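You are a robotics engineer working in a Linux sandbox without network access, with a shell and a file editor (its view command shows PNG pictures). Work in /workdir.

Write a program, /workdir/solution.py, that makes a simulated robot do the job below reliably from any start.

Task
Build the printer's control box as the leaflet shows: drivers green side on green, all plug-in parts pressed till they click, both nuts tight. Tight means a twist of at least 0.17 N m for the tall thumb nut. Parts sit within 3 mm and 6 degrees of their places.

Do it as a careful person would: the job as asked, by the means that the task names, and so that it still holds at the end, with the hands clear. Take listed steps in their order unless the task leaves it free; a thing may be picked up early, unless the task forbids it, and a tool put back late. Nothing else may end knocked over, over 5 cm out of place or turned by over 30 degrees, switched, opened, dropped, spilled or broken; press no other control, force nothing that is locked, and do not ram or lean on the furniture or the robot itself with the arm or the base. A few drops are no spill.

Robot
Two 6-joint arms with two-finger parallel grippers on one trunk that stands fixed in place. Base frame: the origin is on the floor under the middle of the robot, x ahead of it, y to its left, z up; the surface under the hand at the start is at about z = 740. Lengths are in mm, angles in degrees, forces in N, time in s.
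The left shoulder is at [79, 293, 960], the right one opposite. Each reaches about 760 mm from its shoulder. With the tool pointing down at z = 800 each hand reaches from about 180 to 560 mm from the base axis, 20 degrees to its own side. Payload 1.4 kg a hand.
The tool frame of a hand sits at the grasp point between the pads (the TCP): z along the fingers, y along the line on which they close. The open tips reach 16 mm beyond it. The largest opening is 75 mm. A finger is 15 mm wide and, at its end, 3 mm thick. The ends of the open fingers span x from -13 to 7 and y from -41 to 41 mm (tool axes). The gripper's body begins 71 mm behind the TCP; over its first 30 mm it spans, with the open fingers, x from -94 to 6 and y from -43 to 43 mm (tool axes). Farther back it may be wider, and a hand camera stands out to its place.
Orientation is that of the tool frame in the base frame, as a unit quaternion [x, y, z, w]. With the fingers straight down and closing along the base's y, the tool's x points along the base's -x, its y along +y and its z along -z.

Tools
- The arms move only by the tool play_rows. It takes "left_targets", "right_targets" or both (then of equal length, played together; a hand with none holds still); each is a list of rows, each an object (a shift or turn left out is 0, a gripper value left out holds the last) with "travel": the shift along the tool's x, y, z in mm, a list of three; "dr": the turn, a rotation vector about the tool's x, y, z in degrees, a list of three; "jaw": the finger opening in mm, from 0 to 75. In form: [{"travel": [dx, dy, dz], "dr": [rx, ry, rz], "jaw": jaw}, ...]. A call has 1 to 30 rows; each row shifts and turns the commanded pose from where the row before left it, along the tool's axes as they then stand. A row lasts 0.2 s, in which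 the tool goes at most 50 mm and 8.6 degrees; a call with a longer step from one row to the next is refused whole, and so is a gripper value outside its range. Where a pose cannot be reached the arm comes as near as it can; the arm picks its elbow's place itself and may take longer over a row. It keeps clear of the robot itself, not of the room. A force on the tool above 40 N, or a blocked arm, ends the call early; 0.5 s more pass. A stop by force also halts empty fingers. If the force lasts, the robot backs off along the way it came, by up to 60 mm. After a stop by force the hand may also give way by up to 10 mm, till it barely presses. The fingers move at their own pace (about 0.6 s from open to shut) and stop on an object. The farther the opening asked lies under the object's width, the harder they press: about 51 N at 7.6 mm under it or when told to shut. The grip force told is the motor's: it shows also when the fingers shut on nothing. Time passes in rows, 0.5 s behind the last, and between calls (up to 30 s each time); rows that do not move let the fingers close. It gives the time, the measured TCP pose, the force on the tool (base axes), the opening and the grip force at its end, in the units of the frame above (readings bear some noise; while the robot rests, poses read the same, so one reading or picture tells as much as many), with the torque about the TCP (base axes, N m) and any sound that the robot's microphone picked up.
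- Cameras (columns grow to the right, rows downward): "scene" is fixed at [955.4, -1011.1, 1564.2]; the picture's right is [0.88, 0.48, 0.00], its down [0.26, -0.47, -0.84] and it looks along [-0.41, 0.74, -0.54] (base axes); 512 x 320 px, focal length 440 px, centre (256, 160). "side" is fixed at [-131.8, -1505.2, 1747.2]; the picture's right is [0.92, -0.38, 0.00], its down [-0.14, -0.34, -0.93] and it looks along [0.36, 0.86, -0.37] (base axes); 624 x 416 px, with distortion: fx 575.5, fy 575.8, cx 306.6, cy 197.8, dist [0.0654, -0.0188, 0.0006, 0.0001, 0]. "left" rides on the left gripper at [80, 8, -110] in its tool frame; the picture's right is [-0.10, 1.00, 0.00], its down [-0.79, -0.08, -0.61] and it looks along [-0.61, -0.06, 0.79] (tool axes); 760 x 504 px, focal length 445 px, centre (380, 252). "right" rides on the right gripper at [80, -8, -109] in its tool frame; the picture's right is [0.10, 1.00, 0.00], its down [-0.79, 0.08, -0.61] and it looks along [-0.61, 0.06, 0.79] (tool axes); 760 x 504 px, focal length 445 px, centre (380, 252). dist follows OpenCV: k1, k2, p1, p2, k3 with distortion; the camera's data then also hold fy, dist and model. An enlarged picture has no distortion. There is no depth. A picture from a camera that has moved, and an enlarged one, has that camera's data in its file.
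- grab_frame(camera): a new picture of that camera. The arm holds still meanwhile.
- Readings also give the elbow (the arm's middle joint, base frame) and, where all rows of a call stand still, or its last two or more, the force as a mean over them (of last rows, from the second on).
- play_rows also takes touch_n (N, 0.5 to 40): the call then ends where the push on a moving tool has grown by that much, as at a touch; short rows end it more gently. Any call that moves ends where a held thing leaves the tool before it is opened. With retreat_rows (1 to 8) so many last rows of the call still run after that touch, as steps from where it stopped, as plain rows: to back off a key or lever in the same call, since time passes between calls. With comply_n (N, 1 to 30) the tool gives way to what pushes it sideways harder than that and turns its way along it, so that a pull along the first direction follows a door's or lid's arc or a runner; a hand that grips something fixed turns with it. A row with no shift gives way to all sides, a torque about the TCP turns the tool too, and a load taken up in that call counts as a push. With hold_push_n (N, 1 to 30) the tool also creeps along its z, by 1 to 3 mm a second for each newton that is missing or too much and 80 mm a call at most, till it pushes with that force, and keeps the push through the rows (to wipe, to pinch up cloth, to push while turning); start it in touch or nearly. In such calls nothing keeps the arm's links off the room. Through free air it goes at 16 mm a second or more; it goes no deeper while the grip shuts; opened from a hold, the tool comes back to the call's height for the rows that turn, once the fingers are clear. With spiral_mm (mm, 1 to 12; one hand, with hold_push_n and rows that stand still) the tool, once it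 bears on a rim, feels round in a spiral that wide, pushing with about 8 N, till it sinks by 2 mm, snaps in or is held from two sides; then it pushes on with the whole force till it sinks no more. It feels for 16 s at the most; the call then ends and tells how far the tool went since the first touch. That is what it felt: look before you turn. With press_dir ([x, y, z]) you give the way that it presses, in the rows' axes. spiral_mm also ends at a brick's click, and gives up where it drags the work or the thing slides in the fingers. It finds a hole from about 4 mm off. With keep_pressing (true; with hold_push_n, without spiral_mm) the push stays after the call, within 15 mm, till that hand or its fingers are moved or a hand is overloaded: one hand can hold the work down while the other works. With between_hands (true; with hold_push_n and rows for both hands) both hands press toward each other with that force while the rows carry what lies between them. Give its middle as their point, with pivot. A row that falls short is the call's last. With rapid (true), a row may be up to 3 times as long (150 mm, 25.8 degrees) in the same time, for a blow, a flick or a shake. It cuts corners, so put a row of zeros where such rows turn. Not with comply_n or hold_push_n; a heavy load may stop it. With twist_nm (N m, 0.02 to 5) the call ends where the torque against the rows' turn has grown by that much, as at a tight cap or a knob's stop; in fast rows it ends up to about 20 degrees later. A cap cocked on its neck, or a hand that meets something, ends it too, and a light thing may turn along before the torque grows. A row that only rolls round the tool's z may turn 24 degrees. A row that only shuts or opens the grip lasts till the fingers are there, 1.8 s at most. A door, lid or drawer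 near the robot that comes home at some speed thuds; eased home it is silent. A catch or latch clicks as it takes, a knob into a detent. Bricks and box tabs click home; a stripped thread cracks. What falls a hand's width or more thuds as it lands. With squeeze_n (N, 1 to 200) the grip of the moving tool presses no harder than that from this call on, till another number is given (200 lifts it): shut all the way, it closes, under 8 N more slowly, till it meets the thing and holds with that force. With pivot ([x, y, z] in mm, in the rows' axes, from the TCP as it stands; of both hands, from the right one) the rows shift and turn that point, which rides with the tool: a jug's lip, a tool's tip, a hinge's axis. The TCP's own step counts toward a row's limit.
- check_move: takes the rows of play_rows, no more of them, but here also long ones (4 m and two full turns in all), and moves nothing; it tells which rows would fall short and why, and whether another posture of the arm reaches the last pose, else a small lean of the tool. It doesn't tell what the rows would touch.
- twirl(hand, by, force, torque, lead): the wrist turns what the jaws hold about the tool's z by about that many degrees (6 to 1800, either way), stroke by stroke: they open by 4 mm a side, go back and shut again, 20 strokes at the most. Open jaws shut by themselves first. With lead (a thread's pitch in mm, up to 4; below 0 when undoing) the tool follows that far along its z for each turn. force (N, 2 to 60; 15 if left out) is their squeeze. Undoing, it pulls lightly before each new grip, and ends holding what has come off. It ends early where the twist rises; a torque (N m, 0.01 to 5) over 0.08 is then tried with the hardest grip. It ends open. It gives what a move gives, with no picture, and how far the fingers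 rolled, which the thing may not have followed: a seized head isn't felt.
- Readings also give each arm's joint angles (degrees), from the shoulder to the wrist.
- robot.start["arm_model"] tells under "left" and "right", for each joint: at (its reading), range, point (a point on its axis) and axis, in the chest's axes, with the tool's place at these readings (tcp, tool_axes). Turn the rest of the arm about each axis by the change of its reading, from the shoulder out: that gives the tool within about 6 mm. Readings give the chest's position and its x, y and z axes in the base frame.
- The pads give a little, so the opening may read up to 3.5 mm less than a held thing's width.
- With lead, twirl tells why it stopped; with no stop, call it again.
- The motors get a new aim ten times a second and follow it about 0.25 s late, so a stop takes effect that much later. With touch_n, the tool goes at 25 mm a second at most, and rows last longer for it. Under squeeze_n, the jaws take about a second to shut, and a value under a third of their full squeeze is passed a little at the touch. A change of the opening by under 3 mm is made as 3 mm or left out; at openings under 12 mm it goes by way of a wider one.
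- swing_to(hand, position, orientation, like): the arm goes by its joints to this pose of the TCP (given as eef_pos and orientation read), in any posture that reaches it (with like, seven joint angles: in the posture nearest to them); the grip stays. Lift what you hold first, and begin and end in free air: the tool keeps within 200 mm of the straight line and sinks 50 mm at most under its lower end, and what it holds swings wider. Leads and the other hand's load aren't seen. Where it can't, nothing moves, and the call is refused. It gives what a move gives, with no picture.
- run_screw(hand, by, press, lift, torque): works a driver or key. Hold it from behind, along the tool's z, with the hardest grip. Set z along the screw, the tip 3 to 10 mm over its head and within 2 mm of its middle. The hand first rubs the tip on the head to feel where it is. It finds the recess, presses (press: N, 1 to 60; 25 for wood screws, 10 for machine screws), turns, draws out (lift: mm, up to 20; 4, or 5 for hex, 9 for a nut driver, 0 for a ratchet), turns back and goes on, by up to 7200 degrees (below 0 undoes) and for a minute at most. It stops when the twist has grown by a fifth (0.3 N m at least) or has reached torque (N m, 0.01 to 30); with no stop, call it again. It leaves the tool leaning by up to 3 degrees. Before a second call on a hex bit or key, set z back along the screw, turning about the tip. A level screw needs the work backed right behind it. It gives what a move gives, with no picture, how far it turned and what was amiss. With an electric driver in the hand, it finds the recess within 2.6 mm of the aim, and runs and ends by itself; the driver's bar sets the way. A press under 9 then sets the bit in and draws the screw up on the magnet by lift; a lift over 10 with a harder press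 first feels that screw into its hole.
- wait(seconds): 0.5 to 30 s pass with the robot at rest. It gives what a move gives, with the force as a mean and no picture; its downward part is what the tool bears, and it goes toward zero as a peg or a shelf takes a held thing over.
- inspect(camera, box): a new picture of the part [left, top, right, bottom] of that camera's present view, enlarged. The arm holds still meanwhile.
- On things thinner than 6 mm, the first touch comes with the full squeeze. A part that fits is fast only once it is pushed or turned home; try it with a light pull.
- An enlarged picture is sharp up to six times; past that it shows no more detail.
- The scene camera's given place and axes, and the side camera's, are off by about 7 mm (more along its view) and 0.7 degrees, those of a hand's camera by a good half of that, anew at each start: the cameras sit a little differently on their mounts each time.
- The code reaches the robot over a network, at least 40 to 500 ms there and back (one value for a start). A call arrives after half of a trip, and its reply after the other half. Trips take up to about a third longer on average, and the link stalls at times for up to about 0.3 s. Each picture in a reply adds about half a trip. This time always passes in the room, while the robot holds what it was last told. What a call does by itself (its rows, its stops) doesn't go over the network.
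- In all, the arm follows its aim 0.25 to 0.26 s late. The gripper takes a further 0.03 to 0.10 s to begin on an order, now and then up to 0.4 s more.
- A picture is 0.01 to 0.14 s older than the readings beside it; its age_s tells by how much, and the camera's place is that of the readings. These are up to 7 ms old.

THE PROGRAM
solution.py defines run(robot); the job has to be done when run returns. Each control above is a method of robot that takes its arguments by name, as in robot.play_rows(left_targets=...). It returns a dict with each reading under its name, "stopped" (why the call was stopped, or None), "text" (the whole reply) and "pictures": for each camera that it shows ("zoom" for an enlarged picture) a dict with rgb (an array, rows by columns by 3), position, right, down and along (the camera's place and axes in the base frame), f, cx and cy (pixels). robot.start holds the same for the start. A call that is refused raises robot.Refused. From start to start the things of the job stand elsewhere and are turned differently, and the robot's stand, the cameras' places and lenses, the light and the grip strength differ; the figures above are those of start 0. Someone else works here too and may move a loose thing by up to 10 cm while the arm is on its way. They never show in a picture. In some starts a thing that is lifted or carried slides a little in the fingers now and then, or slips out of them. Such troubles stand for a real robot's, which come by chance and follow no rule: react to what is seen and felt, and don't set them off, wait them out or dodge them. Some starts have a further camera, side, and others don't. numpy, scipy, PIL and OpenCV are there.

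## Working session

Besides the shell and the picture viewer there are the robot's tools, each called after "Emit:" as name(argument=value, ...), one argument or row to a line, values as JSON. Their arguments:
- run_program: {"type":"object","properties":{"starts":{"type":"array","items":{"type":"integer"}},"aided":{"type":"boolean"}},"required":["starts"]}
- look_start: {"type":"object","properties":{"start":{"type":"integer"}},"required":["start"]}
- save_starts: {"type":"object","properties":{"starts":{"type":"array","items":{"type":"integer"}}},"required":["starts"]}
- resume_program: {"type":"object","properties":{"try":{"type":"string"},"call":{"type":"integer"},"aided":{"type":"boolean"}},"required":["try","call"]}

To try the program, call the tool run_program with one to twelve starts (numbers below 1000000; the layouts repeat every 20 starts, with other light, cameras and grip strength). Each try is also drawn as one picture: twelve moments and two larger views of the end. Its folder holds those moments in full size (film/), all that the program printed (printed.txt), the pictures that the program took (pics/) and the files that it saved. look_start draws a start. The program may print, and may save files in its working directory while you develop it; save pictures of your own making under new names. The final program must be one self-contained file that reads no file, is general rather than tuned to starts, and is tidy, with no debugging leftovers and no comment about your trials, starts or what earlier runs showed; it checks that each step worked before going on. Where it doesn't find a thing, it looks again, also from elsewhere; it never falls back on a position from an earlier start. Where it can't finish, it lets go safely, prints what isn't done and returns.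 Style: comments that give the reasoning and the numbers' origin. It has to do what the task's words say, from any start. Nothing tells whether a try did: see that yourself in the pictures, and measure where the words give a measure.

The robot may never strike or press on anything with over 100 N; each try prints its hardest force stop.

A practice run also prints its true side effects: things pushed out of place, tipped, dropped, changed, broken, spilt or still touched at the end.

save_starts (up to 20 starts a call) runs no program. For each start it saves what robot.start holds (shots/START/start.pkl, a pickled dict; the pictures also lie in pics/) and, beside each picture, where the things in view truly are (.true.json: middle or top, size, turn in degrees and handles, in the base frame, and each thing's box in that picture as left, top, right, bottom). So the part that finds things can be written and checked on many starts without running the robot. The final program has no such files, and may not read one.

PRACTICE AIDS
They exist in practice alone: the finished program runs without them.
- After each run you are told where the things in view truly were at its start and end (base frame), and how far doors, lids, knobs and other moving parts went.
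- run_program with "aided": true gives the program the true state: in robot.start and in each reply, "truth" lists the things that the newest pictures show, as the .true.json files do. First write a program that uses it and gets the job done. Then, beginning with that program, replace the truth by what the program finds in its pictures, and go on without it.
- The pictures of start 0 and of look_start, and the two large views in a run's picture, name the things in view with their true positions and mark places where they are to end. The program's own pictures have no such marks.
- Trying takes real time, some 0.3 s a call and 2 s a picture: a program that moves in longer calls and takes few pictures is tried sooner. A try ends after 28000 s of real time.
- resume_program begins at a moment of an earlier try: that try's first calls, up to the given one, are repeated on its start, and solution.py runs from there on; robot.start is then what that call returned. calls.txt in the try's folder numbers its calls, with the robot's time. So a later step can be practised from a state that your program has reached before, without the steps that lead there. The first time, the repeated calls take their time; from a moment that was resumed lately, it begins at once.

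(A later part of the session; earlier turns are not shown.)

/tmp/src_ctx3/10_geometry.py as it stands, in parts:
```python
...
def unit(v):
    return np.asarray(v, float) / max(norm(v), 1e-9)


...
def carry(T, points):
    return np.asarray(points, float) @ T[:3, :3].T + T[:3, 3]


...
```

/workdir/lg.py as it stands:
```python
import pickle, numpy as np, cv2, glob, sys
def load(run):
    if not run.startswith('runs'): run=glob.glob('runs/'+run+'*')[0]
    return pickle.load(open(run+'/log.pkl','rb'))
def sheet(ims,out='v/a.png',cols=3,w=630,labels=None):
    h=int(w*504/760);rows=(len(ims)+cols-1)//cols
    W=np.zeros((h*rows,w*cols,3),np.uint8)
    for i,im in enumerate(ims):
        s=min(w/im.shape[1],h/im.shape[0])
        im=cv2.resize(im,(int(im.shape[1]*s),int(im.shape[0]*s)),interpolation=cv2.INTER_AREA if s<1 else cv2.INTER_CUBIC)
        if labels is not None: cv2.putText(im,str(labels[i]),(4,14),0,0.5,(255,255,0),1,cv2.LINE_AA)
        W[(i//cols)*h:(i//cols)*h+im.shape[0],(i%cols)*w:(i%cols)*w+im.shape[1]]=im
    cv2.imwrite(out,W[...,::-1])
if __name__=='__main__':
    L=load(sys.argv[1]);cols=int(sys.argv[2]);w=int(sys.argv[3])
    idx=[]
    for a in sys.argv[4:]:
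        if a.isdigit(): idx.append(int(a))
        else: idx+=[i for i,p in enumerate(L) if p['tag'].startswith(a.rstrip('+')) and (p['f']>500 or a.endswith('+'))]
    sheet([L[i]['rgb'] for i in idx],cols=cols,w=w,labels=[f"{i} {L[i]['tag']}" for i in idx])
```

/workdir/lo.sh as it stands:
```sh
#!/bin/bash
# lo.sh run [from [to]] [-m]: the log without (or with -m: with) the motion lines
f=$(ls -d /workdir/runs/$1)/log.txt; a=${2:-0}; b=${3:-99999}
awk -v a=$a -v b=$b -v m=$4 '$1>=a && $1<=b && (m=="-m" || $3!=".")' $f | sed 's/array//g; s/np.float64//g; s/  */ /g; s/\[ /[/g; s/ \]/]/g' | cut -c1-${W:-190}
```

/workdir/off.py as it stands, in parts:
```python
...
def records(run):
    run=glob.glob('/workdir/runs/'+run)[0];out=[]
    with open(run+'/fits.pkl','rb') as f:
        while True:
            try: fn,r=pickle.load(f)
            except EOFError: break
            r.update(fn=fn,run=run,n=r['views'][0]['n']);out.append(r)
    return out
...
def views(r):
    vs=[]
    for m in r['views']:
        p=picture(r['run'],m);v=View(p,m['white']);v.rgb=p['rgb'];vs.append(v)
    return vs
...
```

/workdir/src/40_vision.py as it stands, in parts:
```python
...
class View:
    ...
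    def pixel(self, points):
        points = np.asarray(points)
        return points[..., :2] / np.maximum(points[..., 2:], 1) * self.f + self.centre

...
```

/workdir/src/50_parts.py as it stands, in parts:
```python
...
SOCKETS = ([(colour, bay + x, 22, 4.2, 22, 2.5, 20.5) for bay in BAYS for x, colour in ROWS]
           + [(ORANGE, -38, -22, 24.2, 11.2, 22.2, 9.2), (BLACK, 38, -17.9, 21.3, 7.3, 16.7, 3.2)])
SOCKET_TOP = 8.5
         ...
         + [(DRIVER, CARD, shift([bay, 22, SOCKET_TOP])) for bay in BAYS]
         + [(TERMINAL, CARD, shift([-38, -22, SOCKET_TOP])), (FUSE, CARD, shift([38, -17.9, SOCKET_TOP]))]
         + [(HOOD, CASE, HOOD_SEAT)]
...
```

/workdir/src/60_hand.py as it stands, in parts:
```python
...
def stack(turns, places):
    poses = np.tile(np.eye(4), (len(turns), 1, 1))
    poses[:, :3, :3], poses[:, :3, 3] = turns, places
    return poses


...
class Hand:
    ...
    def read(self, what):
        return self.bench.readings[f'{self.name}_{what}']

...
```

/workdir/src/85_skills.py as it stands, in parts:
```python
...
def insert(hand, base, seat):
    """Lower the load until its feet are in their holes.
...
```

View /workdir/runs/015_start0/film.png

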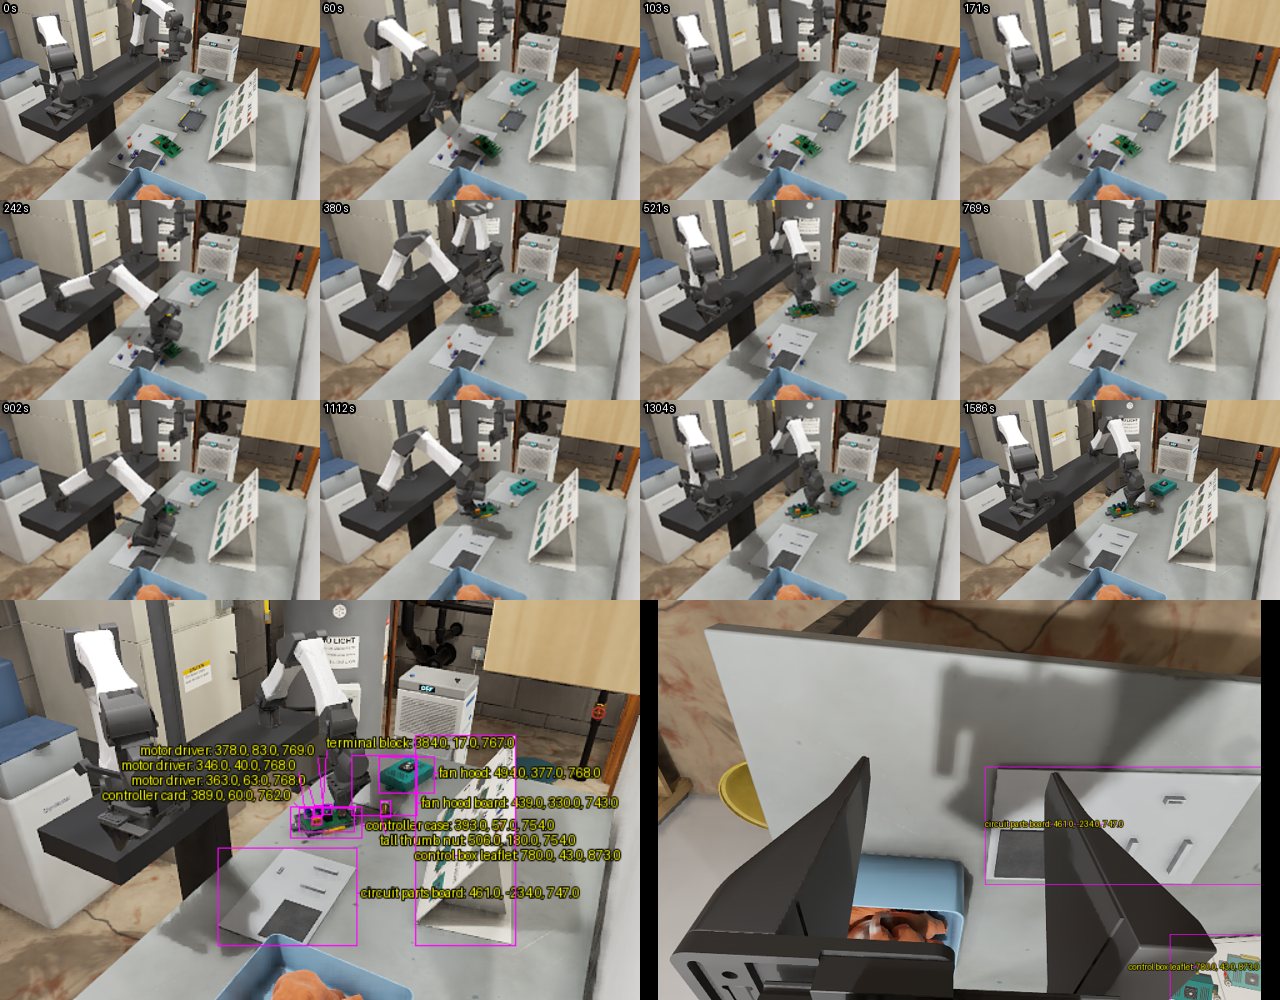

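```bash
cd /workdir && W=220 ./lo.sh 015_start0 781 797 -m | cut -c1-200 | tail -22; cat sh.py | head -30; python sh.py 015_start0 2 760 794-796 1010-1012
```

```text
 785 1234 measure l card OK q0.51 a0.65 n501 moved(tool) [1.2 -0.3 -0.9] [0.1 -0. 0.1] vs truth [-0. 2.6 -3.1] yaw 48/48 tilt 0/0 
 786 1238 . l 2 d [3.1 0.8 2.8] at [428.3 74.7 792.4] F [-0.9 -0.2 -0.1] w 4.2 
 786 1238 aim 5.5 0.8 off [-0.3 -0.7 12.2] [-0.2 0. 0.2]
 787 1239 . l 2 d [0.7 -0.7 1.] at [428.5 75. 790.1] F [0.3 -0.1 1.1] w 4.2 
 787 1239 aim 4.5 1.0 off [-0.7 -0.7 10.] [0. -0.1 0.2]
 788 1240 . l 2 d [0.6 -0.7 -0.3] at [428.5 75. 790.1] F [0.2 0.2 0.2] w 4.2 
 788 1240 aim 3.5 1.0 off [-0.7 -0.7 10.] [0. -0.1 0.2]
 789 1241 . l 2 d [0.7 -0.7 0.2] at [428.7 73.3 790.] F [-1.6 0.4 1.2] w 4.2 
 789 1241 aim 3 0.9 off [0.5 0.7 9.9] [0.1 -0. -0.1]
 790 1242 . l 2 d [-0.3 0.6 0.5] at [428.7 73.3 790.] F [-0.8 0.4 0.2] w 4.2 
 790 1242 aim 3 0.9 off [0.5 0.7 9.9] [0.1 -0. -0.1]
 791 1243 . l 2 d [-0.3 0.6 0.5] at [429.1 73.1 789.9] F [0.3 -0.4 0.2] w 4.2 
 791 1243 aim 3 1.1 off [0.4 1. 9.8] [-0.1 -0. -0.1]
 792 1244 . l 2 d [-0.2 1. 0.4] at [429. 73.1 789.7] F [0.5 0. 0.3] w 4.2 
 792 1244 aim 3 1.0 off [0.4 0.9 9.6] [-0.1 -0. 0.]
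 793 1245 . l 2 d [-0.3 1. 0.2] at [428.8 74.2 788.5] F [0.4 -1.7 2.6] w 4.2 
 793 1245 aim 3 0.3 off [-0.3 0. 8.4] [-0.1 -0. 0.]
 794 1247 . l 8 d [0 0 0] {'hold_push_n': 4, 'press_dir': [0.32371576850500283, -0.00048100371313487497, 0.9461542526758748]} at [428.7 73.9 788.4] F [0.1 -1.3 5.4] w 4.2 
 795 1247 measure l fuse OK q0.40 a0.58 n44 moved(tool) [-0. 0. -0.] [-0.4 -0.1 0.2] vs truth [-1.1 1.8 -1.8] yaw -132/50 tilt 1/5 
 796 1247 measure l card OK q0.51 a0.66 n478 moved(tool) [-0.4 -0.1 0.1] [-0. 0. 0.] vs truth [0.3 2.8 -3.] yaw 48/48 tilt 1/0 
 796 1247 peck 4 fuse 0.3 8.3 off [0.3 -0. 8.2] [-0.5 0.2 -0.1] votes 0.00
 797 1252 . l 2 d [-2.7 0.7 -7.5] at [427.8 74.7 792.7] F [0.5 -0.6 -0.6] w 4.2 
"""sh.py run cols width items...: items are call numbers (fit overlay if any, else the picture); pN = plain picture; a-b = range of fits"""
import sys,glob,cv2,numpy as np
from lg import sheet
run=glob.glob('/workdir/runs/'+sys.argv[1])[0];ims=[];lab=[]
def add(f,l=''): ims.append(cv2.imread(f)[...,::-1].copy());lab.append(l)
for a in sys.argv[4:]:
    if '-' in a:
        lo,hi=map(int,a.split('-'))
        for f in sorted(glob.glob(run+'/fits/*.jpg')):
            if lo<=int(f.split('/')[-1][:4])<=hi: add(f)
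        continue
    n=int(a.lstrip('p'));fs=[] if a[0]=='p' else sorted(glob.glob(run+'/fits/%04d_*.jpg'%n))
    for f in fs: add(f)
    if not fs:
        for f in glob.glob(run+'/pics/%03d_*.png'%n)[:1]: add(f,n)
sheet(ims,'/workdir/v/a.png',int(sys.argv[2]),int(sys.argv[3]),lab)
```

View /workdir/v/a.png

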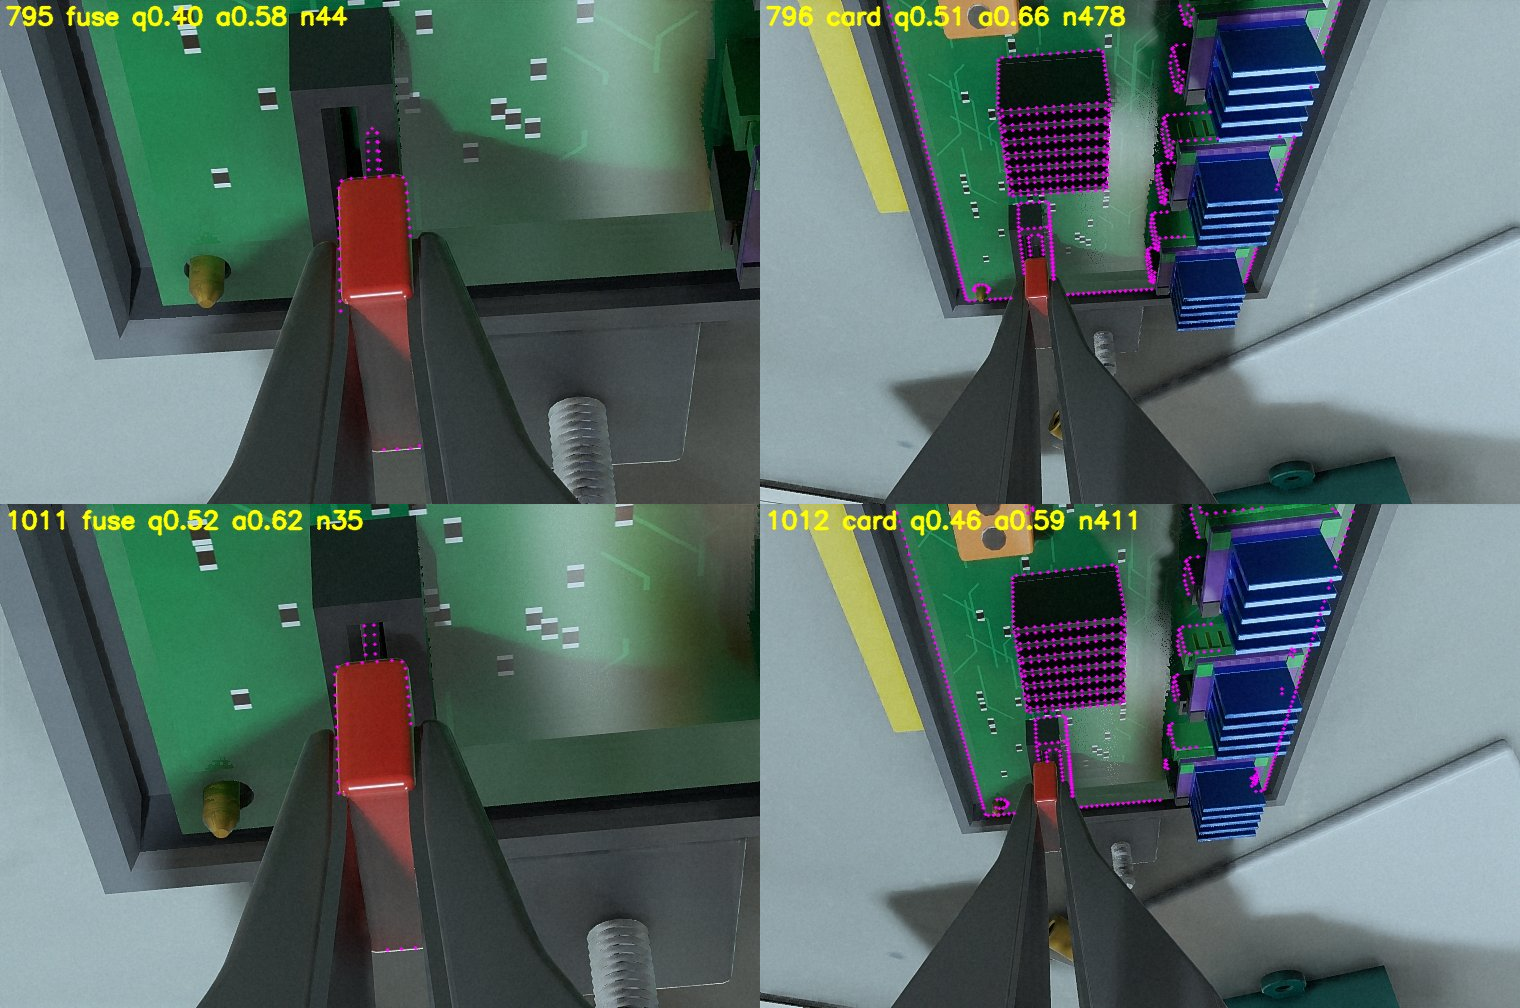

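```bash
cd /workdir && cat off.py; sed -n 1,200p src/30_shape.py
```

```text
"""Offline access to the fits that a run made."""
from dev import *
import json
KINDS = {k.name: k for k in (DRIVER, TERMINAL, FUSE, NUT, CARD, HOOD, CASE)}
def shape_of(n): return KINDS[n].shape if isinstance(n,str) else fingers(n[1])
def records(run):
    run=glob.glob('/workdir/runs/'+run)[0];out=[]
    with open(run+'/fits.pkl','rb') as f:
        while True:
            try: fn,r=pickle.load(f)
            except EOFError: break
            r.update(fn=fn,run=run,n=r['views'][0]['n']);out.append(r)
    return out
_idx={}
def picture(run,m):
    if run not in _idx:
        _idx[run]=[(json.load(open(f)),f[:-5]+'.png') for f in sorted(glob.glob(run+'/pics/*.json')) if 'true' not in f and '/000_' not in f]
    if 'k' in m: f=_idx[run][m['k']][1]
    else:
        calls=[int(l.split()[0]) for l in open(run+'/calls.txt') if 'grab' in l or 'inspect' in l];f=_idx[run][calls.index(m['n'])][1]
    return dict(rgb=cv2.imread(f)[...,::-1].copy(),f=m['f'],cx=m['cx'],cy=m['cy'])
def views(r):
    vs=[]
    for m in r['views']:
        p=picture(r['run'],m);v=View(p,m['white']);v.rgb=p['rgb'];vs.append(v)
    return vs
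def blockers(r): return [(shape_of(n),P) for n,P in r['blockers']]
def redo(r):
    vs=views(r);k=KINDS[r['shape']]
    if r['fn']=='track': F=track(k.shape,r['T'],vs,blockers(r),r['reach'],r['doubt'])
    elif r['fn']=='recognise': F=recognise(k,vs[0],r['place'],r['up'],blockers(r))
    else: F=recognise_case(vs[0],r['back'],blockers(r))
    return F,vs
def show(r,F,vs,bl=None):
    im=np.uint8(np.clip(vs[0].levels[0],0,255));o=Outline(KINDS[r['shape']].shape,F.T,vs[0],blockers(r),3000)
    for u in vs[0].pixel(carry(F.T,o.points)): cv2.circle(im,(int((u[0]-.5)*16),int((u[1]-.5)*16)),18,(255,0,255),-1,cv2.LINE_AA,4)
    cv2.putText(im,'%d q%.2f a%.2f'%(r['n'],F.quality,F.agreement),(5,24),0,.8,(255,255,0),2,cv2.LINE_AA);return im


# ---------------------------------------------------------------------------
# Shapes: unions of convex, coloured solids
# ---------------------------------------------------------------------------

BLUE, PURPLE, GREEN, TEAL, ORANGE, RED, GOLD, BLACK, GREY, UNKNOWN = range(10)


def box(colour, x, y, z, bevel=0):
    """A box; each extent is (from, to), or a width that is centred on 0. A bevel stands for round edges."""
    spans = [(-e / 2, e / 2) if np.isscalar(e) else e for e in (x, y, z)]
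    corners = np.array(list(itertools.product(*spans)), float)
    if bevel:
        inward = bevel * np.sign(corners.mean(0) - corners)
        corners = np.vstack([corners + inward * (1 - axis) for axis in (X, Y, Z)])
    return colour, corners


def rod(colour, x, y, *rings, sides=16):
    """An upright round solid through rings of (diameter, z)."""
    a = np.linspace(0, 2 * np.pi, sides, endpoint=False)
    return colour, np.vstack([np.c_[x + d / 2 * np.cos(a), y + d / 2 * np.sin(a), 0 * a + z]
                              for d, z in rings])


def around(middle, width):
    return middle - width / 2, middle + width / 2


class Shape:
    """Solids as half spaces (for rays and clearances) and as points on their edges (for fitting)."""

    def __init__(self, solids, step=1.0, upright=False):
        self.solids, self.upright = solids, upright
        planes, colours, self.first, marks = [], [], [], []
        for colour, corners in solids:
            hull = ConvexHull(corners)
            _, keep, face = np.unique(hull.equations.round(4) + 0.0, axis=0,
                                      return_index=True, return_inverse=True)
            face = face.ravel() + len(planes)
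            self.first.append(len(planes))
            planes += list(hull.equations[keep])
            colours += [colour] * len(keep)
            for i, k in itertools.product(range(len(face)), range(3)):
                j = hull.neighbors[i, k]
                if i < j and face[i] != face[j]:
                    a, b = corners[np.delete(hull.simplices[i], k)]
                    length = norm(b - a)
                    n = max(1, round(length / step))
                    marks += [[*(a + (b - a) * (m + 0.5) / n), *(b - a) / length,
                               face[i], face[j], min(1, length / step)] for m in range(n)]
        self.planes = np.array(planes, np.float32)
        self.colours = np.array(colours + [UNKNOWN])
        self.owner = np.searchsorted(self.first, np.arange(len(planes)), side='right') - 1
        marks = np.array(marks)
        self.points, self.tangents, self.weights = marks[:, :3], marks[:, 3:6], marks[:, 8]
        self.faces = marks[:, 6:8].astype(int)
        self.corners = np.vstack([corners for _, corners in solids])
        self.middle = (self.corners.min(0) + self.corners.max(0)) / 2
        self.radius = norm(self.corners - self.middle, axis=1).max()

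    def cast(self, origin, rays):
        """For each ray the distance (in ray lengths) to the first face and its number, -1 for none."""
        slope = self.planes[:, :3] @ np.asarray(rays, np.float32).T
        slope[slope == 0] = 1e-9
        t = -(self.planes @ np.float32([*origin, 1]))[:, None] / slope
        entry = np.where(slope < 0, t, -np.inf)
        near = np.maximum.reduceat(entry, self.first)
        far = np.minimum.reduceat(np.where(slope > 0, t, np.inf), self.first)
        near[(near > far) | (near <= 0)] = np.inf
        solid, depth = near.argmin(0), near.min(0)
        face = np.where(self.owner[:, None] == solid, entry, -np.inf).argmax(0)
        return depth, np.where(np.isfinite(depth), face, -1)

    def clearance(self, points):
        """How far each point lies outside the shape (a lower bound; below 0 inside)."""
        height = self.planes[:, :3] @ np.float32(points).T + self.planes[:, 3:]
        return np.maximum.reduceat(height, self.first).min(0)

    def edges(self, eye, pixel):
        """The edge points that show from eye: their numbers, the colours on both sides, and which
        side is the brighter (+1 the second, -1 the first, 0 not known).

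        The sides are told by two rays, 1.5 pixels (of this angle, in radians) either way. The light
        comes from above, so on an upright shape a top is brighter than a wall of the same colour.
        """
        rays = self.points - eye
        normals = self.planes[self.faces, :3]
        facing = np.einsum('nkj,nj->nk', normals, rays) < 0
        sharp = np.einsum('nj,nj->n', normals[:, 0], normals[:, 1]) < 0.6
        ids = np.flatnonzero(facing.any(1) & (sharp | ~facing.all(1)))
        rays = rays[ids]
        side = np.cross(rays, self.tangents[ids])
        side *= (1.5 * pixel * norm(rays, axis=1) / (norm(side, axis=1) + 1e-9))[:, None]
        depth, face = self.cast(eye, np.vstack([rays, rays - side, rays + side]))
        depth, face = depth.reshape(3, -1), face.reshape(3, -1)
        one, other = self.colours[face[1]], self.colours[face[2]]
        flush = (one == other) & (np.abs(self.planes[face[1]] - self.planes[face[2]]).max(1) < 0.05)
        shows = (depth[0] > 1 - 0.15 / norm(rays, axis=1)) & ~flush
        top = self.planes[face, 2] > 0.9
        brighter = (top[2] * 1 - top[1]) * (one == other) * (face[1:] >= 0).all(0) * self.upright
        return ids[shows], one[shows], other[shows], brighter[shows]
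```

```bash
cd /workdir && export OMP_NUM_THREADS=1 && cat > rect.py <<'EOF'
from off import *
from lg import sheet
def rect(r,x,y,z,s=12):
    v=views(r)[0];gx,gy=np.meshgrid(np.arange(x[0],x[1],1/s),np.arange(y[1],y[0],-1/s))
    P=carry(r['out'],np.stack([gx,gy,0*gx+z],-1));u=np.float32(v.pixel(P)-.5)
    im=cv2.remap(v.rgb,u,None,cv2.INTER_CUBIC);return np.uint8(255*(im/255)**.55)
if __name__=='__main__':
    ims=[];lab=[]
    for run in sorted(glob.glob('runs/0*/fits.pkl')):
        run=run.split('/')[1]
        rs=[r for r in records(run) if r['shape']=='card' and r['q']>.42 and r['a']>.75]
        if not rs: continue
        r=min(rs,key=lambda r:norm(r['out'][:3,3])*(2-abs(r['out'][:3,2]@unit(r['out'][:3,3]))))
        try: im=rect(r,(22,54),(-30,-10),8.5)
        except Exception as e: print(run,e);continue
        for (w,d) in((21.3,7.3),(16.7,3.2)): cv2.rectangle(im,(int((38-w/2-22)*12),int((-10+17.9-d/2)*12)),(int((38+w/2-22)*12),int((-10+17.9+d/2)*12)),(255,0,255),1)
        ims.append(im);lab.append(run)
    sheet(ims,'v/a.png',4,384,lab)
EOF
python rect.py
```

```text
(no output)
```

View /workdir/v/a.png

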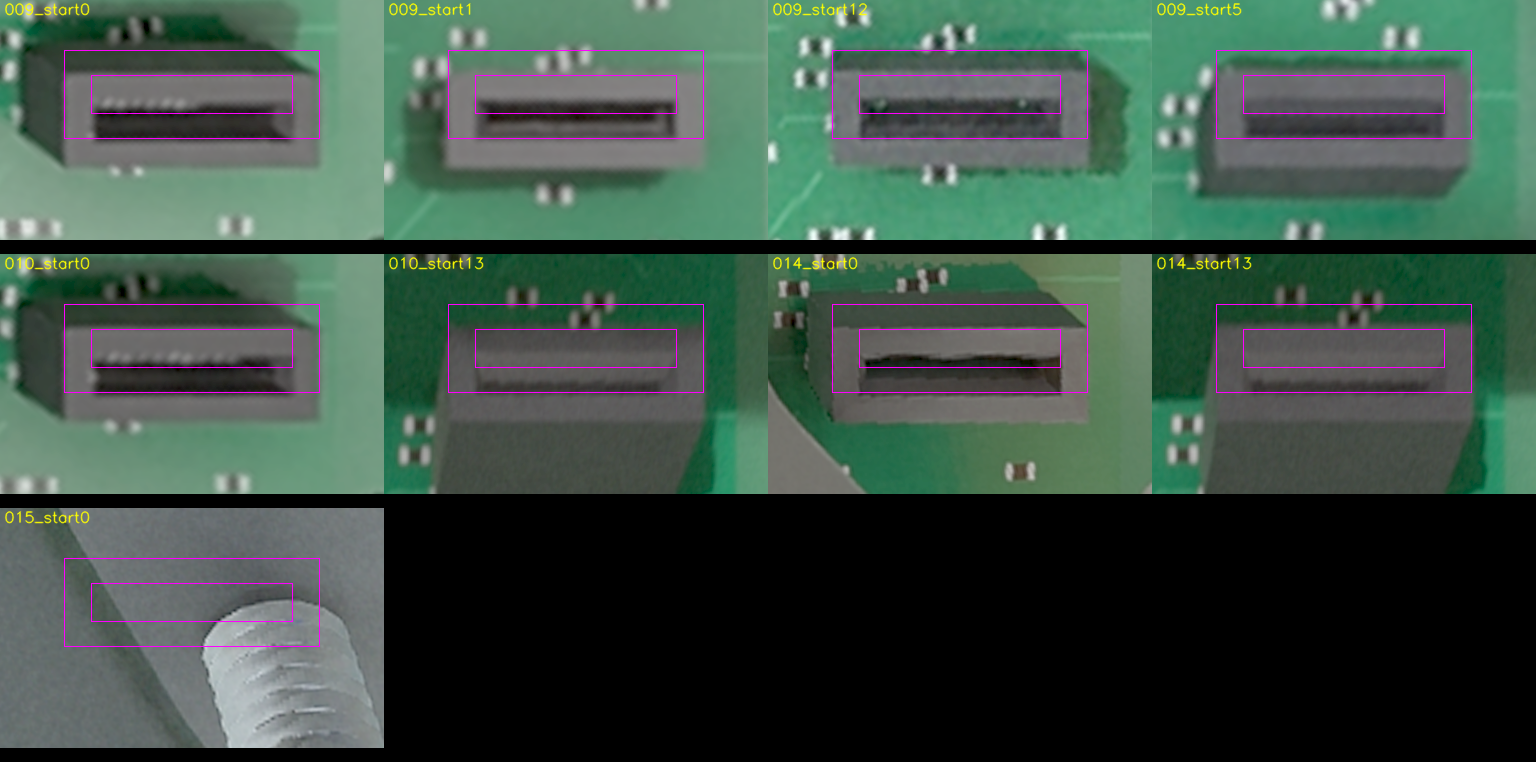

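```bash
cd /workdir && export OMP_NUM_THREADS=1 && sed -i 's/(BLACK, 38, -17.9, 21.3, 7.3, 16.7, 3.2)/(BLACK, 38, -20, 21.3, 7.9, 16.7, 3.2)/; s/shift(\[38, -17.9, SOCKET_TOP\])/shift([38, -20, SOCKET_TOP])/' src/50_parts.py && ls runs/015_start0/pics | head -8; ls runs/015_start0/pics | wc -l; head -3 runs/015_start0/calls.txt | cut -c1-200; ls runs/014_start0/pics | tail -4; cat dev.py; cat > /tmp/a.py <<'EOF'
import sys; sys.path.insert(0,'/workdir')
from rect import *
ims=[]
for run in ('014_start0','009_start1'):
    rs=[r for r in records(run) if r['shape']=='card' and r['q']>.42 and r['a']>.75]
    r=min(rs,key=lambda r:norm(r['out'][:3,3])*(2-abs(r['out'][:3,2]@unit(r['out'][:3,3]))))
    s=11;im=rect(r,(-66,66),(-42,42),8.5,s)
    for c,x,y,W,D,w_,d_ in SOCKETS:
        for (w,d) in((W,D),(w_,d_)): cv2.rectangle(im,(int((x-w/2+66)*s),int((42-y-d/2)*s)),(int((x+w/2+66)*s),int((42-y+d/2)*s)),(255,0,255),1)
    ims.append(im[40:-100])
cv2.imwrite('/workdir/v/a.png',np.vstack(ims)[...,::-1])
EOF
python /tmp/a.py
```

```text
1001_zoom.json
1001_zoom.png
1002_zoom.json
1002_zoom.png
1006_zoom.json
1006_zoom.png
1007_zoom.json
1007_zoom.png
562
1 1.8 s play_rows
2 3.6 s play_rows
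3 3.7 s grab_frame
157_zoom.json
157_zoom.png
158_zoom.json
158_zoom.png
import pickle, glob, time, sys, os
for _f in sorted(glob.glob('/workdir/src/[1-9]*.py')): exec(compile(open(_f).read(),_f,'exec'))
from lg import load, sheet
np.set_printoptions(precision=2,suppress=True,linewidth=170)
def camT(p): 
    u,s,vt=np.linalg.svd(np.c_[p['right'],p['down'],p['along']]);return pose(u@vt,p['position'])
def draw(p,items,im=None,col=(255,0,255),k=1):
    im=p['rgb'].copy() if im is None else im
    if k!=1 and im.shape[0]==p['rgb'].shape[0]: im=cv2.resize(im,None,fx=k,fy=k,interpolation=cv2.INTER_CUBIC)
    v=View(p,(1,1,1))
    for shape,T in items:
        o=Outline(shape,T,v,(),most=5000)
        for u in v.pixel(carry(T,o.points)): cv2.circle(im,(int((u[0]*k-.5)*16),int((u[1]*k-.5)*16)),14,col,-1,cv2.LINE_AA,4)
    return im
def pnp(p,obj,pix):
    K=np.array([[p['f'],0,p['cx']],[0,p['f'],p['cy']],[0,0,1]])
    ok,r,t=cv2.solvePnP(np.float64(obj),np.float64(pix),K,None,flags=cv2.SOLVEPNP_SQPNP)
    r,t=cv2.solvePnPRefineLM(np.float64(obj),np.float64(pix),K,None,r,t)
    return pose(cv2.Rodrigues(r)[0],t.ravel())
def rectify(p,T,z,xr,yr,s):
    xs=np.arange(xr[0],xr[1],1/s)+.5/s;ys=np.arange(yr[1],yr[0],-1/s)-.5/s
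    G=np.stack([*np.meshgrid(xs,ys),np.full((len(ys),len(xs)),z)],-1)
    v=View(p,(1,1,1));uv=v.pixel(carry(T,G))
    return cv2.remap(p['rgb'],np.float32(uv-.5),None,cv2.INTER_CUBIC)
def grid(im,xr,yr,s,step=10):
    im=im.copy()
    for x in range(int(np.ceil(xr[0]/step)*step),int(xr[1])+1,step):
        u=int((x-xr[0])*s);cv2.line(im,(u,0),(u,8),(255,255,0));cv2.putText(im,str(x),(u+2,18),0,.35,(255,255,0))
        for y in range(int(np.ceil(yr[0]/step)*step),int(yr[1])+1,step): cv2.circle(im,(u,int((yr[1]-y)*s)),1,(255,255,0),-1)
    for y in range(int(np.ceil(yr[0]/step)*step),int(yr[1])+1,step): cv2.putText(im,str(y),(2,int((yr[1]-y)*s)+4),0,.35,(255,255,0))
    return im
def save(im,f='v/a.png'): cv2.imwrite(f,im[...,::-1])
def L(*a): pass
```

View /workdir/v/a.png

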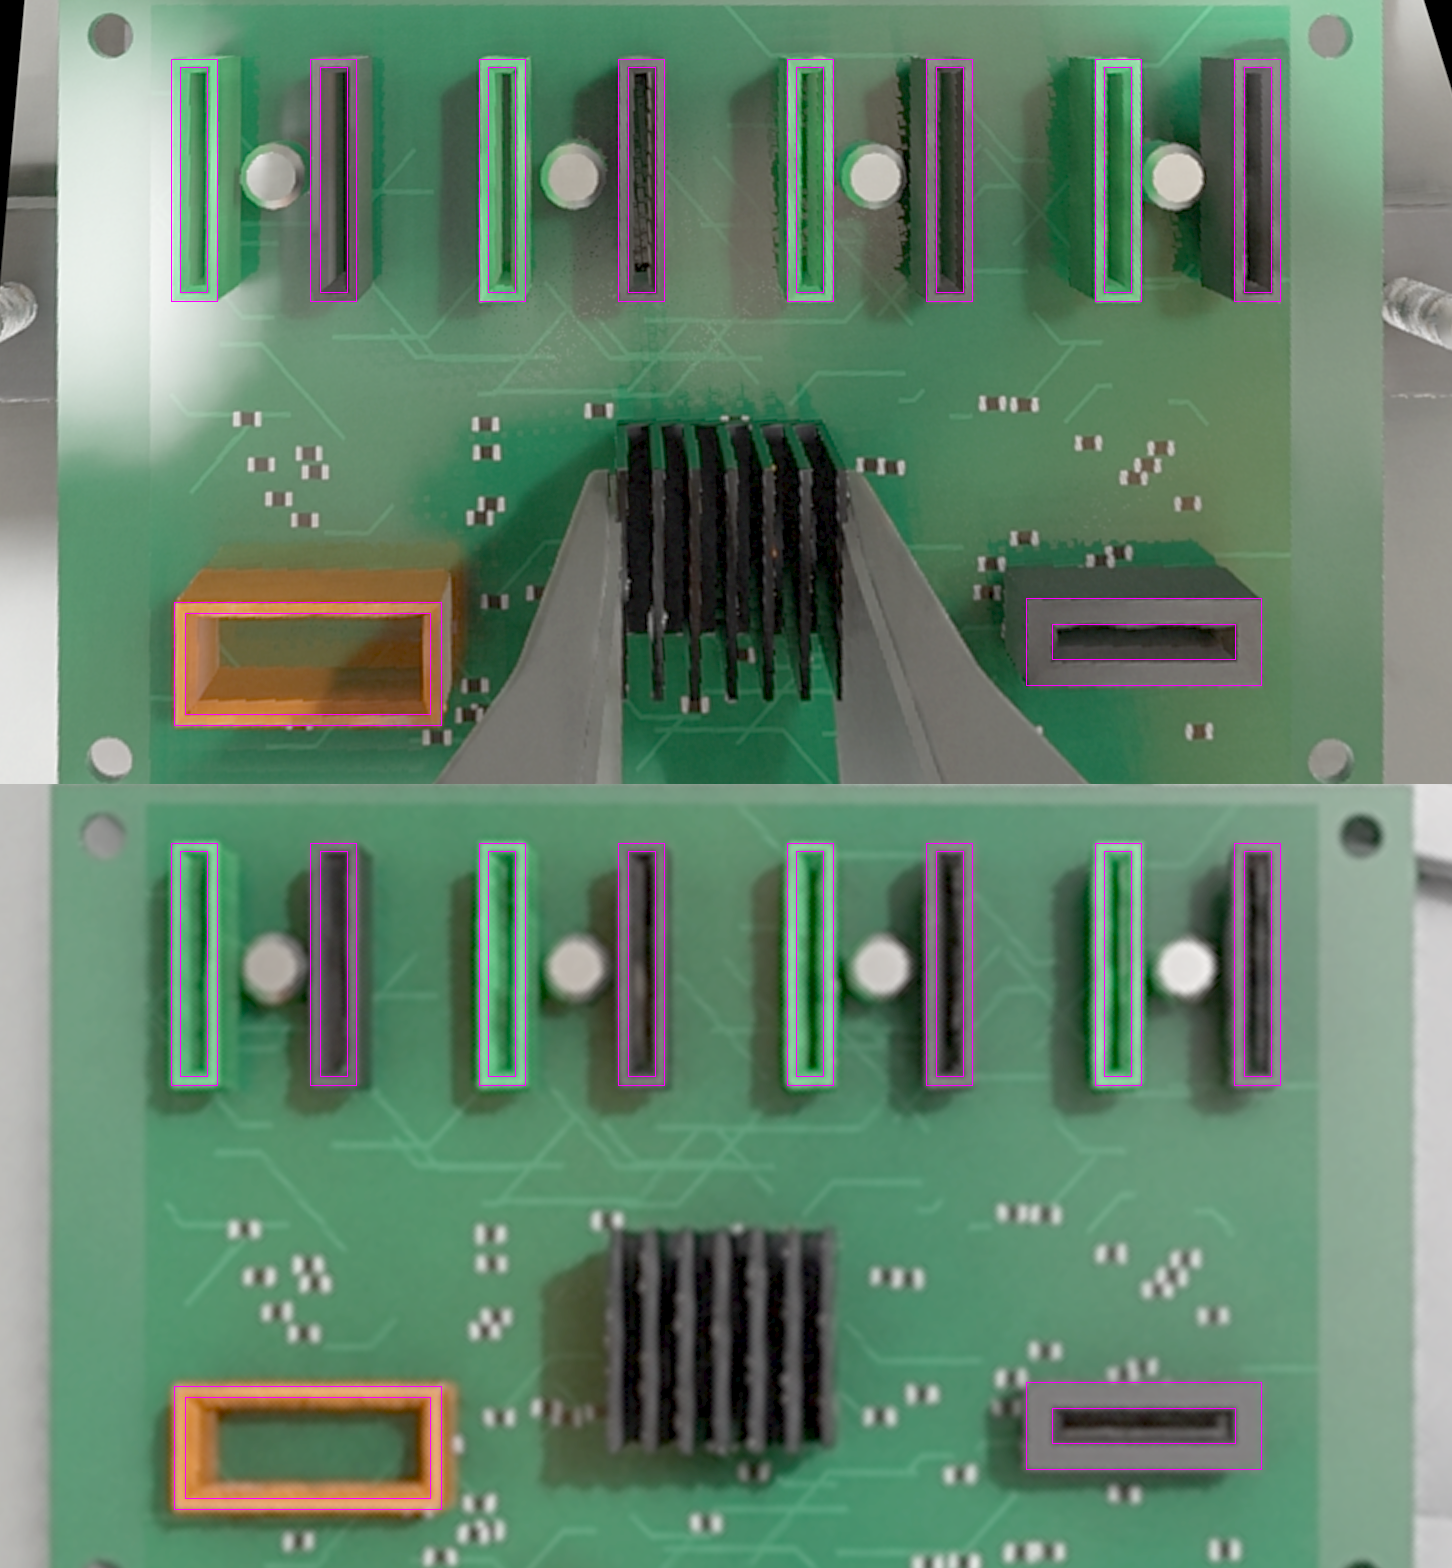

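```bash
cd /workdir && export OMP_NUM_THREADS=1 && python - <<'EOF'
import re
s=open('off.py').read()
s=s.replace("for f in sorted(glob.glob(run+'/pics/*.json')) if","for f in sorted(glob.glob(run+'/pics/*.json'),key=lambda f:int(f.split('/')[-1].split('_')[0])) if")
open('off.py','w').write(s)
EOF
python -c "
from off import *
rs=records('015_start0');print(rs[0]['views'],rs[-1]['views'][0]['k'],len(glob.glob('runs/015_start0/pics/*.png')))"; ./lo.sh 015_start0 360 380 -m | cut -c1-170; python sh.py 015_start0 3 506 362-376
```

```text
[{'n': 128, 'k': 0, 'f': 761.6, 'cx': 363.5, 'cy': 394.2, 'white': array([1.01, 1.01, 0.98], dtype=float32)}] 279 281
 360 607 . l 2 d [-0.8 -1.5 0.] at [455.3 -8.2 924.3] F [0.8 0. 1.6] w 21.0 
 361 608 . l 1 d [0 0 0] [0.0] at [455.6 -8.1 924.6] F [0.4 0.6 0.] w 13.0 
 362 610 . r 1 d [0 0 0] [23.45] at [446.4 -37.5 945.4] F [-0.9 -0.3 -0.1] w 23.5 
 363 612 . r 6 d [1.2 1.4 -59.9] at [454.8 -90.6 970.6] F [-0.5 0.6 0.] w 23.5 
 364 616 . r 20 d [-33.5 -329.6 -190.6] at [253.9 -441.3 962.8] F [1.2 -0.6 -0.8] w 23.5 
 365 616 measure l motor driver OK q0.52 a0.76 n409 moved(tool) [-0. -0.2 -0.2] [0.2 0.2 -0.2] vs truth [1.5 1.8 -0.5] yaw 8/8 tilt 86/86 v1.07
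 365 616 holding w14 pad[0.4 -0.1 12.1] a-0 finish 0.0 onward 20.0
 365 616 == checkpoint 365 holding motor driver
 366 622 . l 23 d [3.3 -107.3 4.3] at [390.1 83.5 822.1] F [-1. -0.3 0.2] w 13.0 
 367 622 measure l motor driver OK q0.49 a0.83 n403 moved(tool) [-0.1 -0.1 0.1] [-0. -0.9 0.] vs truth [0.3 2.9 -2.7] yaw 48/48 tilt 2/1 v1.20
 368 622 measure l card BAD q0.31 a0.30 n774 moved(tool) [-1.4 0.3 0.6] [0.2 0.3 0.2] vs truth [-0.6 2.4 -2.5] yaw 48/48 tilt 1/0 
 369 626 . l 3 d [0.7 0.6 14.4] at [389.2 85.6 807.1] F [-0.9 0.7 0.2] w 13.0 
 370 626 measure l motor driver OK q0.40 a0.76 n409 moved(tool) [-0.1 -0. 0.1] [0.1 0.1 0.] vs truth [-0.7 2.4 -2.] yaw 48/48 tilt 1/0 v1.32
 371 626 measure l card BAD q0.33 a0.34 n845 moved(tool) [-1.6 0.3 0.5] [0.3 0.1 0.1] vs truth [-0.7 2.2 -2.4] yaw 48/48 tilt 1/0 
 371 626 TROUBLE the card is not where it was
 372 631 . l 4 d [0.3 -1.9 -24.9] at [389.7 86.2 829.1] F [0.5 -0.6 0.1] w 13.0 
 373 632 . l 3 d [0.4 -2.9 -37.5] at [391.1 84.9 869.7] F [0.1 0.1 0.1] w 13.0 
 374 632 measure l motor driver OK q0.54 a0.77 n401 moved(tool) [-0.1 -0. 0.1] [0.1 0. -0.] vs truth [0.7 3.2 -1.5] yaw 48/48 tilt 1/0 v1.46
 375 636 . l 27 d [300.8 -36.1 -82.4] at [336.3 228.4 911.5] F [0.6 -0.1 0.8] w 0.0 stopped in row 11 (left hand): the held thing left the tool; the commanded pose is now
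 375 636 TROUBLE the motor driver slipped in the left hand
 376 641 . l 19 d [193.3 67.6 -49.9] at [249.5 429.9 970.] F [0. -0.6 0.3] w 0.0 
 377 647 . r 27 d [-294.9 1. 56.3] at [423.8 -92.1 970.8] F [-1.1 -0.4 -1.2] w 23.5 
 378 648 . r 1 d [0 0 0] [75.0] at [425.2 -90.7 970.9] F [0.1 0.7 0.] w 75.0 
 380 648 identify r card OK [398.7 40.5 766.] q0.46 a0.72 n672 low 14 vs truth [0.5 4.5 2.2] yaw 48/48 tilt 1/0
```

View /workdir/v/a.png

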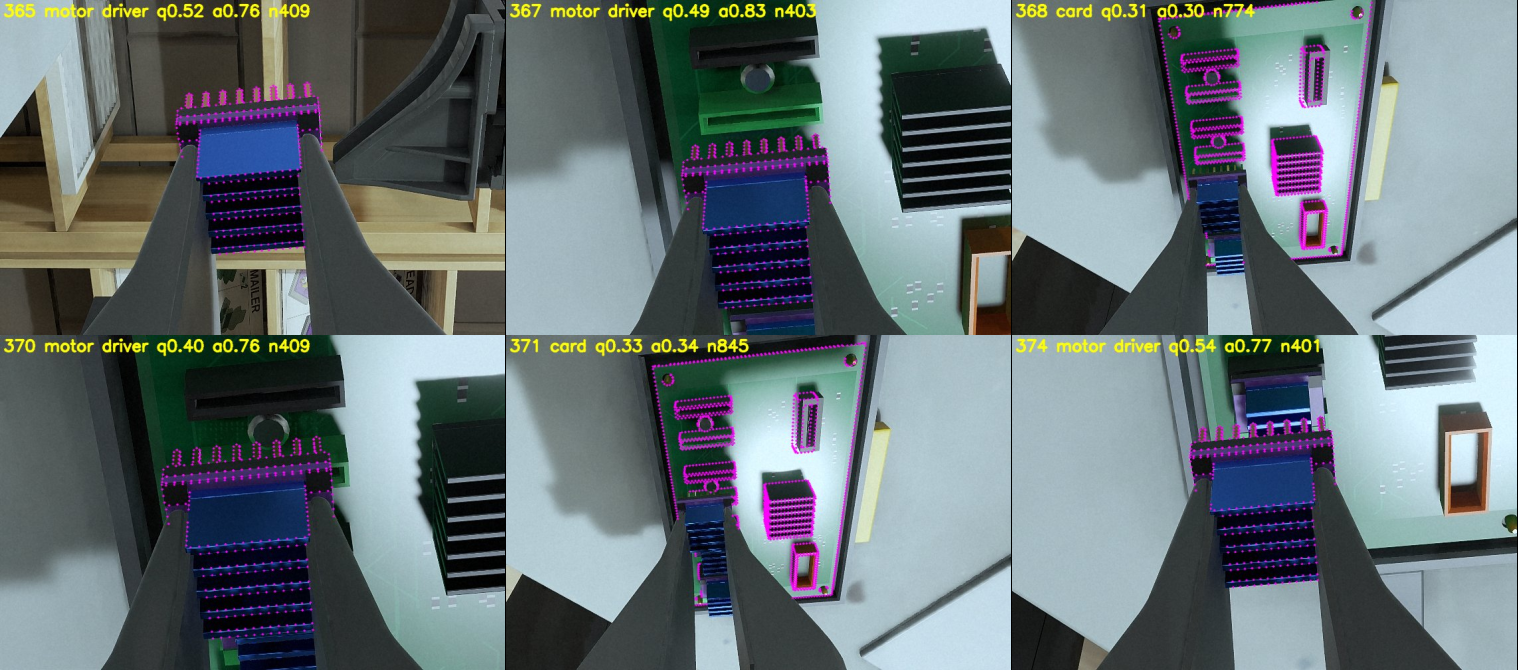

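```bash
cd /workdir && export OMP_NUM_THREADS=1 && ./lo.sh 015_start0 588 606 -m | cut -c1-170; ./lo.sh 015_start0 622 638 -m | grep -v '\. r 2' | cut -c1-170;  python sh.py 015_start0 3 506 588-638
```

```text
 588 986 . r 26 d [191.6 25.7 23.7] at [359.4 -202.3 801.] F [0.2 0.7 0.6] w 29.5 
 589 987 . r 2 d [-0.2 -2.1 2.7] at [359.9 -204.8 797.] F [-0.3 -0.5 -0.6] w 29.5 
 590 988 . r 2 d [-1.6 -0.2 -1.5] at [362.4 -203.6 798.8] F [-0.6 -1.1 0.5] w 29.5 
 591 988 measure r fuse OK q0.53 a0.95 n117 moved(tool) [5.5 -3.6 1.4] [-3.9 -0.2 -0.8] vs truth [1.7 2.8 -6.5] yaw 131/-52 tilt 91/114 
 592 990 . r 3 d [6.9 -6.8 21.9] at [362.9 -215.7 779.5] F [-0.3 -1.3 0.4] w 29.5 
 593 991 . r 2 d [-1.4 1.1 2.3] at [362.8 -214. 776.4] F [0.5 -0.6 0.7] w 29.5 
 594 991 measure r fuse OK q0.45 a0.95 n115 moved(tool) [-0.1 1.1 -1.] [-0.4 -0.9 -0.8] vs truth [1. 3.7 -5.6] yaw 132/-52 tilt 92/114 
 595 992 . r 2 d [0.1 0.1 13.] at [363.8 -212.7 764.] F [0.3 -0.3 0.6] w 29.5 
 596 993 . r 2 d [1.1 -0.7 0.6] at [363.8 -212.8 762.4] F [-0.4 -0.5 0.3] w 29.5 
 597 993 measure r fuse OK q0.43 a0.94 n115 moved(tool) [0. 0.5 -1.] [0.2 -0.7 -0.3] vs truth [0.5 4.1 -4.6] yaw 132/-52 tilt 93/114 
 598 994 . r 2 d [1.2 -0.1 3.] at [363.2 -213.5 761.2] F [1. 1.2 10.6] w 29.5 
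 599 996 . r 2 d [0.2 -0. 1.8] at [363.1 -213.8 760.6] F [0.5 0.3 14.1] w 29.5 
 600 996 . r 2 d [-0.1 0.1 1.2] at [363.2 -214. 760.5] F [-1.4 0.9 15.8] w 29.5 
 601 998 . r 2 d [-0.1 0.2 5.1] at [361.6 -214.4 758.2] F [-0.5 0.8 28.9] w 29.5 
 602 998 . r 2 d [-1.7 -0.6 3.] at [359.1 -215.5 756.1] F [-2. 0.9 31.] w 29.5 
 603 1000 . r 1 d [0 0 0] [0.0] at [357.1 -213.4 755.7] F [-1.5 3.3 30.1] w 12.8 
 604 1002 . r 1 d [0 0 0] [27.0] at [361. -210.6 761.9] F [0. -0.1 0.2] w 26.8 
 605 1003 . r 5 d [-0.8 1. -45.] at [361.1 -212. 789.] F [-0.7 0.8 -1.7] w 26.8 
 605 1003 TROUBLE the right hand missed the fuse
 606 1006 . r 11 d [137. -62.4 -199.1] at [252.5 -347. 966.2] F [0.7 -0.8 0.4] w 26.8 
 623 1033 . r 1 d [0 0 0] [27.0] at [355. -219.2 797.6] F [0.4 -0.1 0.9] w 27.5 
 626 1035 measure r fuse OK q0.69 a0.95 n115 moved(tool) [-1.5 3. -3.] [-1. 2.7 0.] vs truth [-1.2 1.9 -1.1] yaw 136/-44 tilt 89/90 
 628 1036 measure r fuse OK q0.62 a0.95 n115 moved(tool) [0.1 1.6 -0.3] [0.1 0.3 -0.3] vs truth [-2.4 3. -0.8] yaw 136/-44 tilt 89/90 
 630 1038 measure r fuse OK q0.66 a0.96 n115 moved(tool) [-0.1 -0.4 0.1] [0. -0.1 -0.1] vs truth [-2.1 2.8 -0.9] yaw 136/-44 tilt 89/90 
 636 1044 . r 1 d [0 0 0] [0.0] at [354.7 -225. 755.2] F [-0.2 -0.4 30.3] w 0.0 
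 637 1046 . r 1 d [0 0 0] [27.0] at [361.2 -228.7 755.2] F [2.3 -1.4 30.8] w 26.5 
 638 1047 . r 5 d [-0.9 1. -45.] at [361.1 -214.7 784.2] F [-0.1 0. -0.9] w 27.0 
 638 1047 TROUBLE the right hand missed the fuse
```

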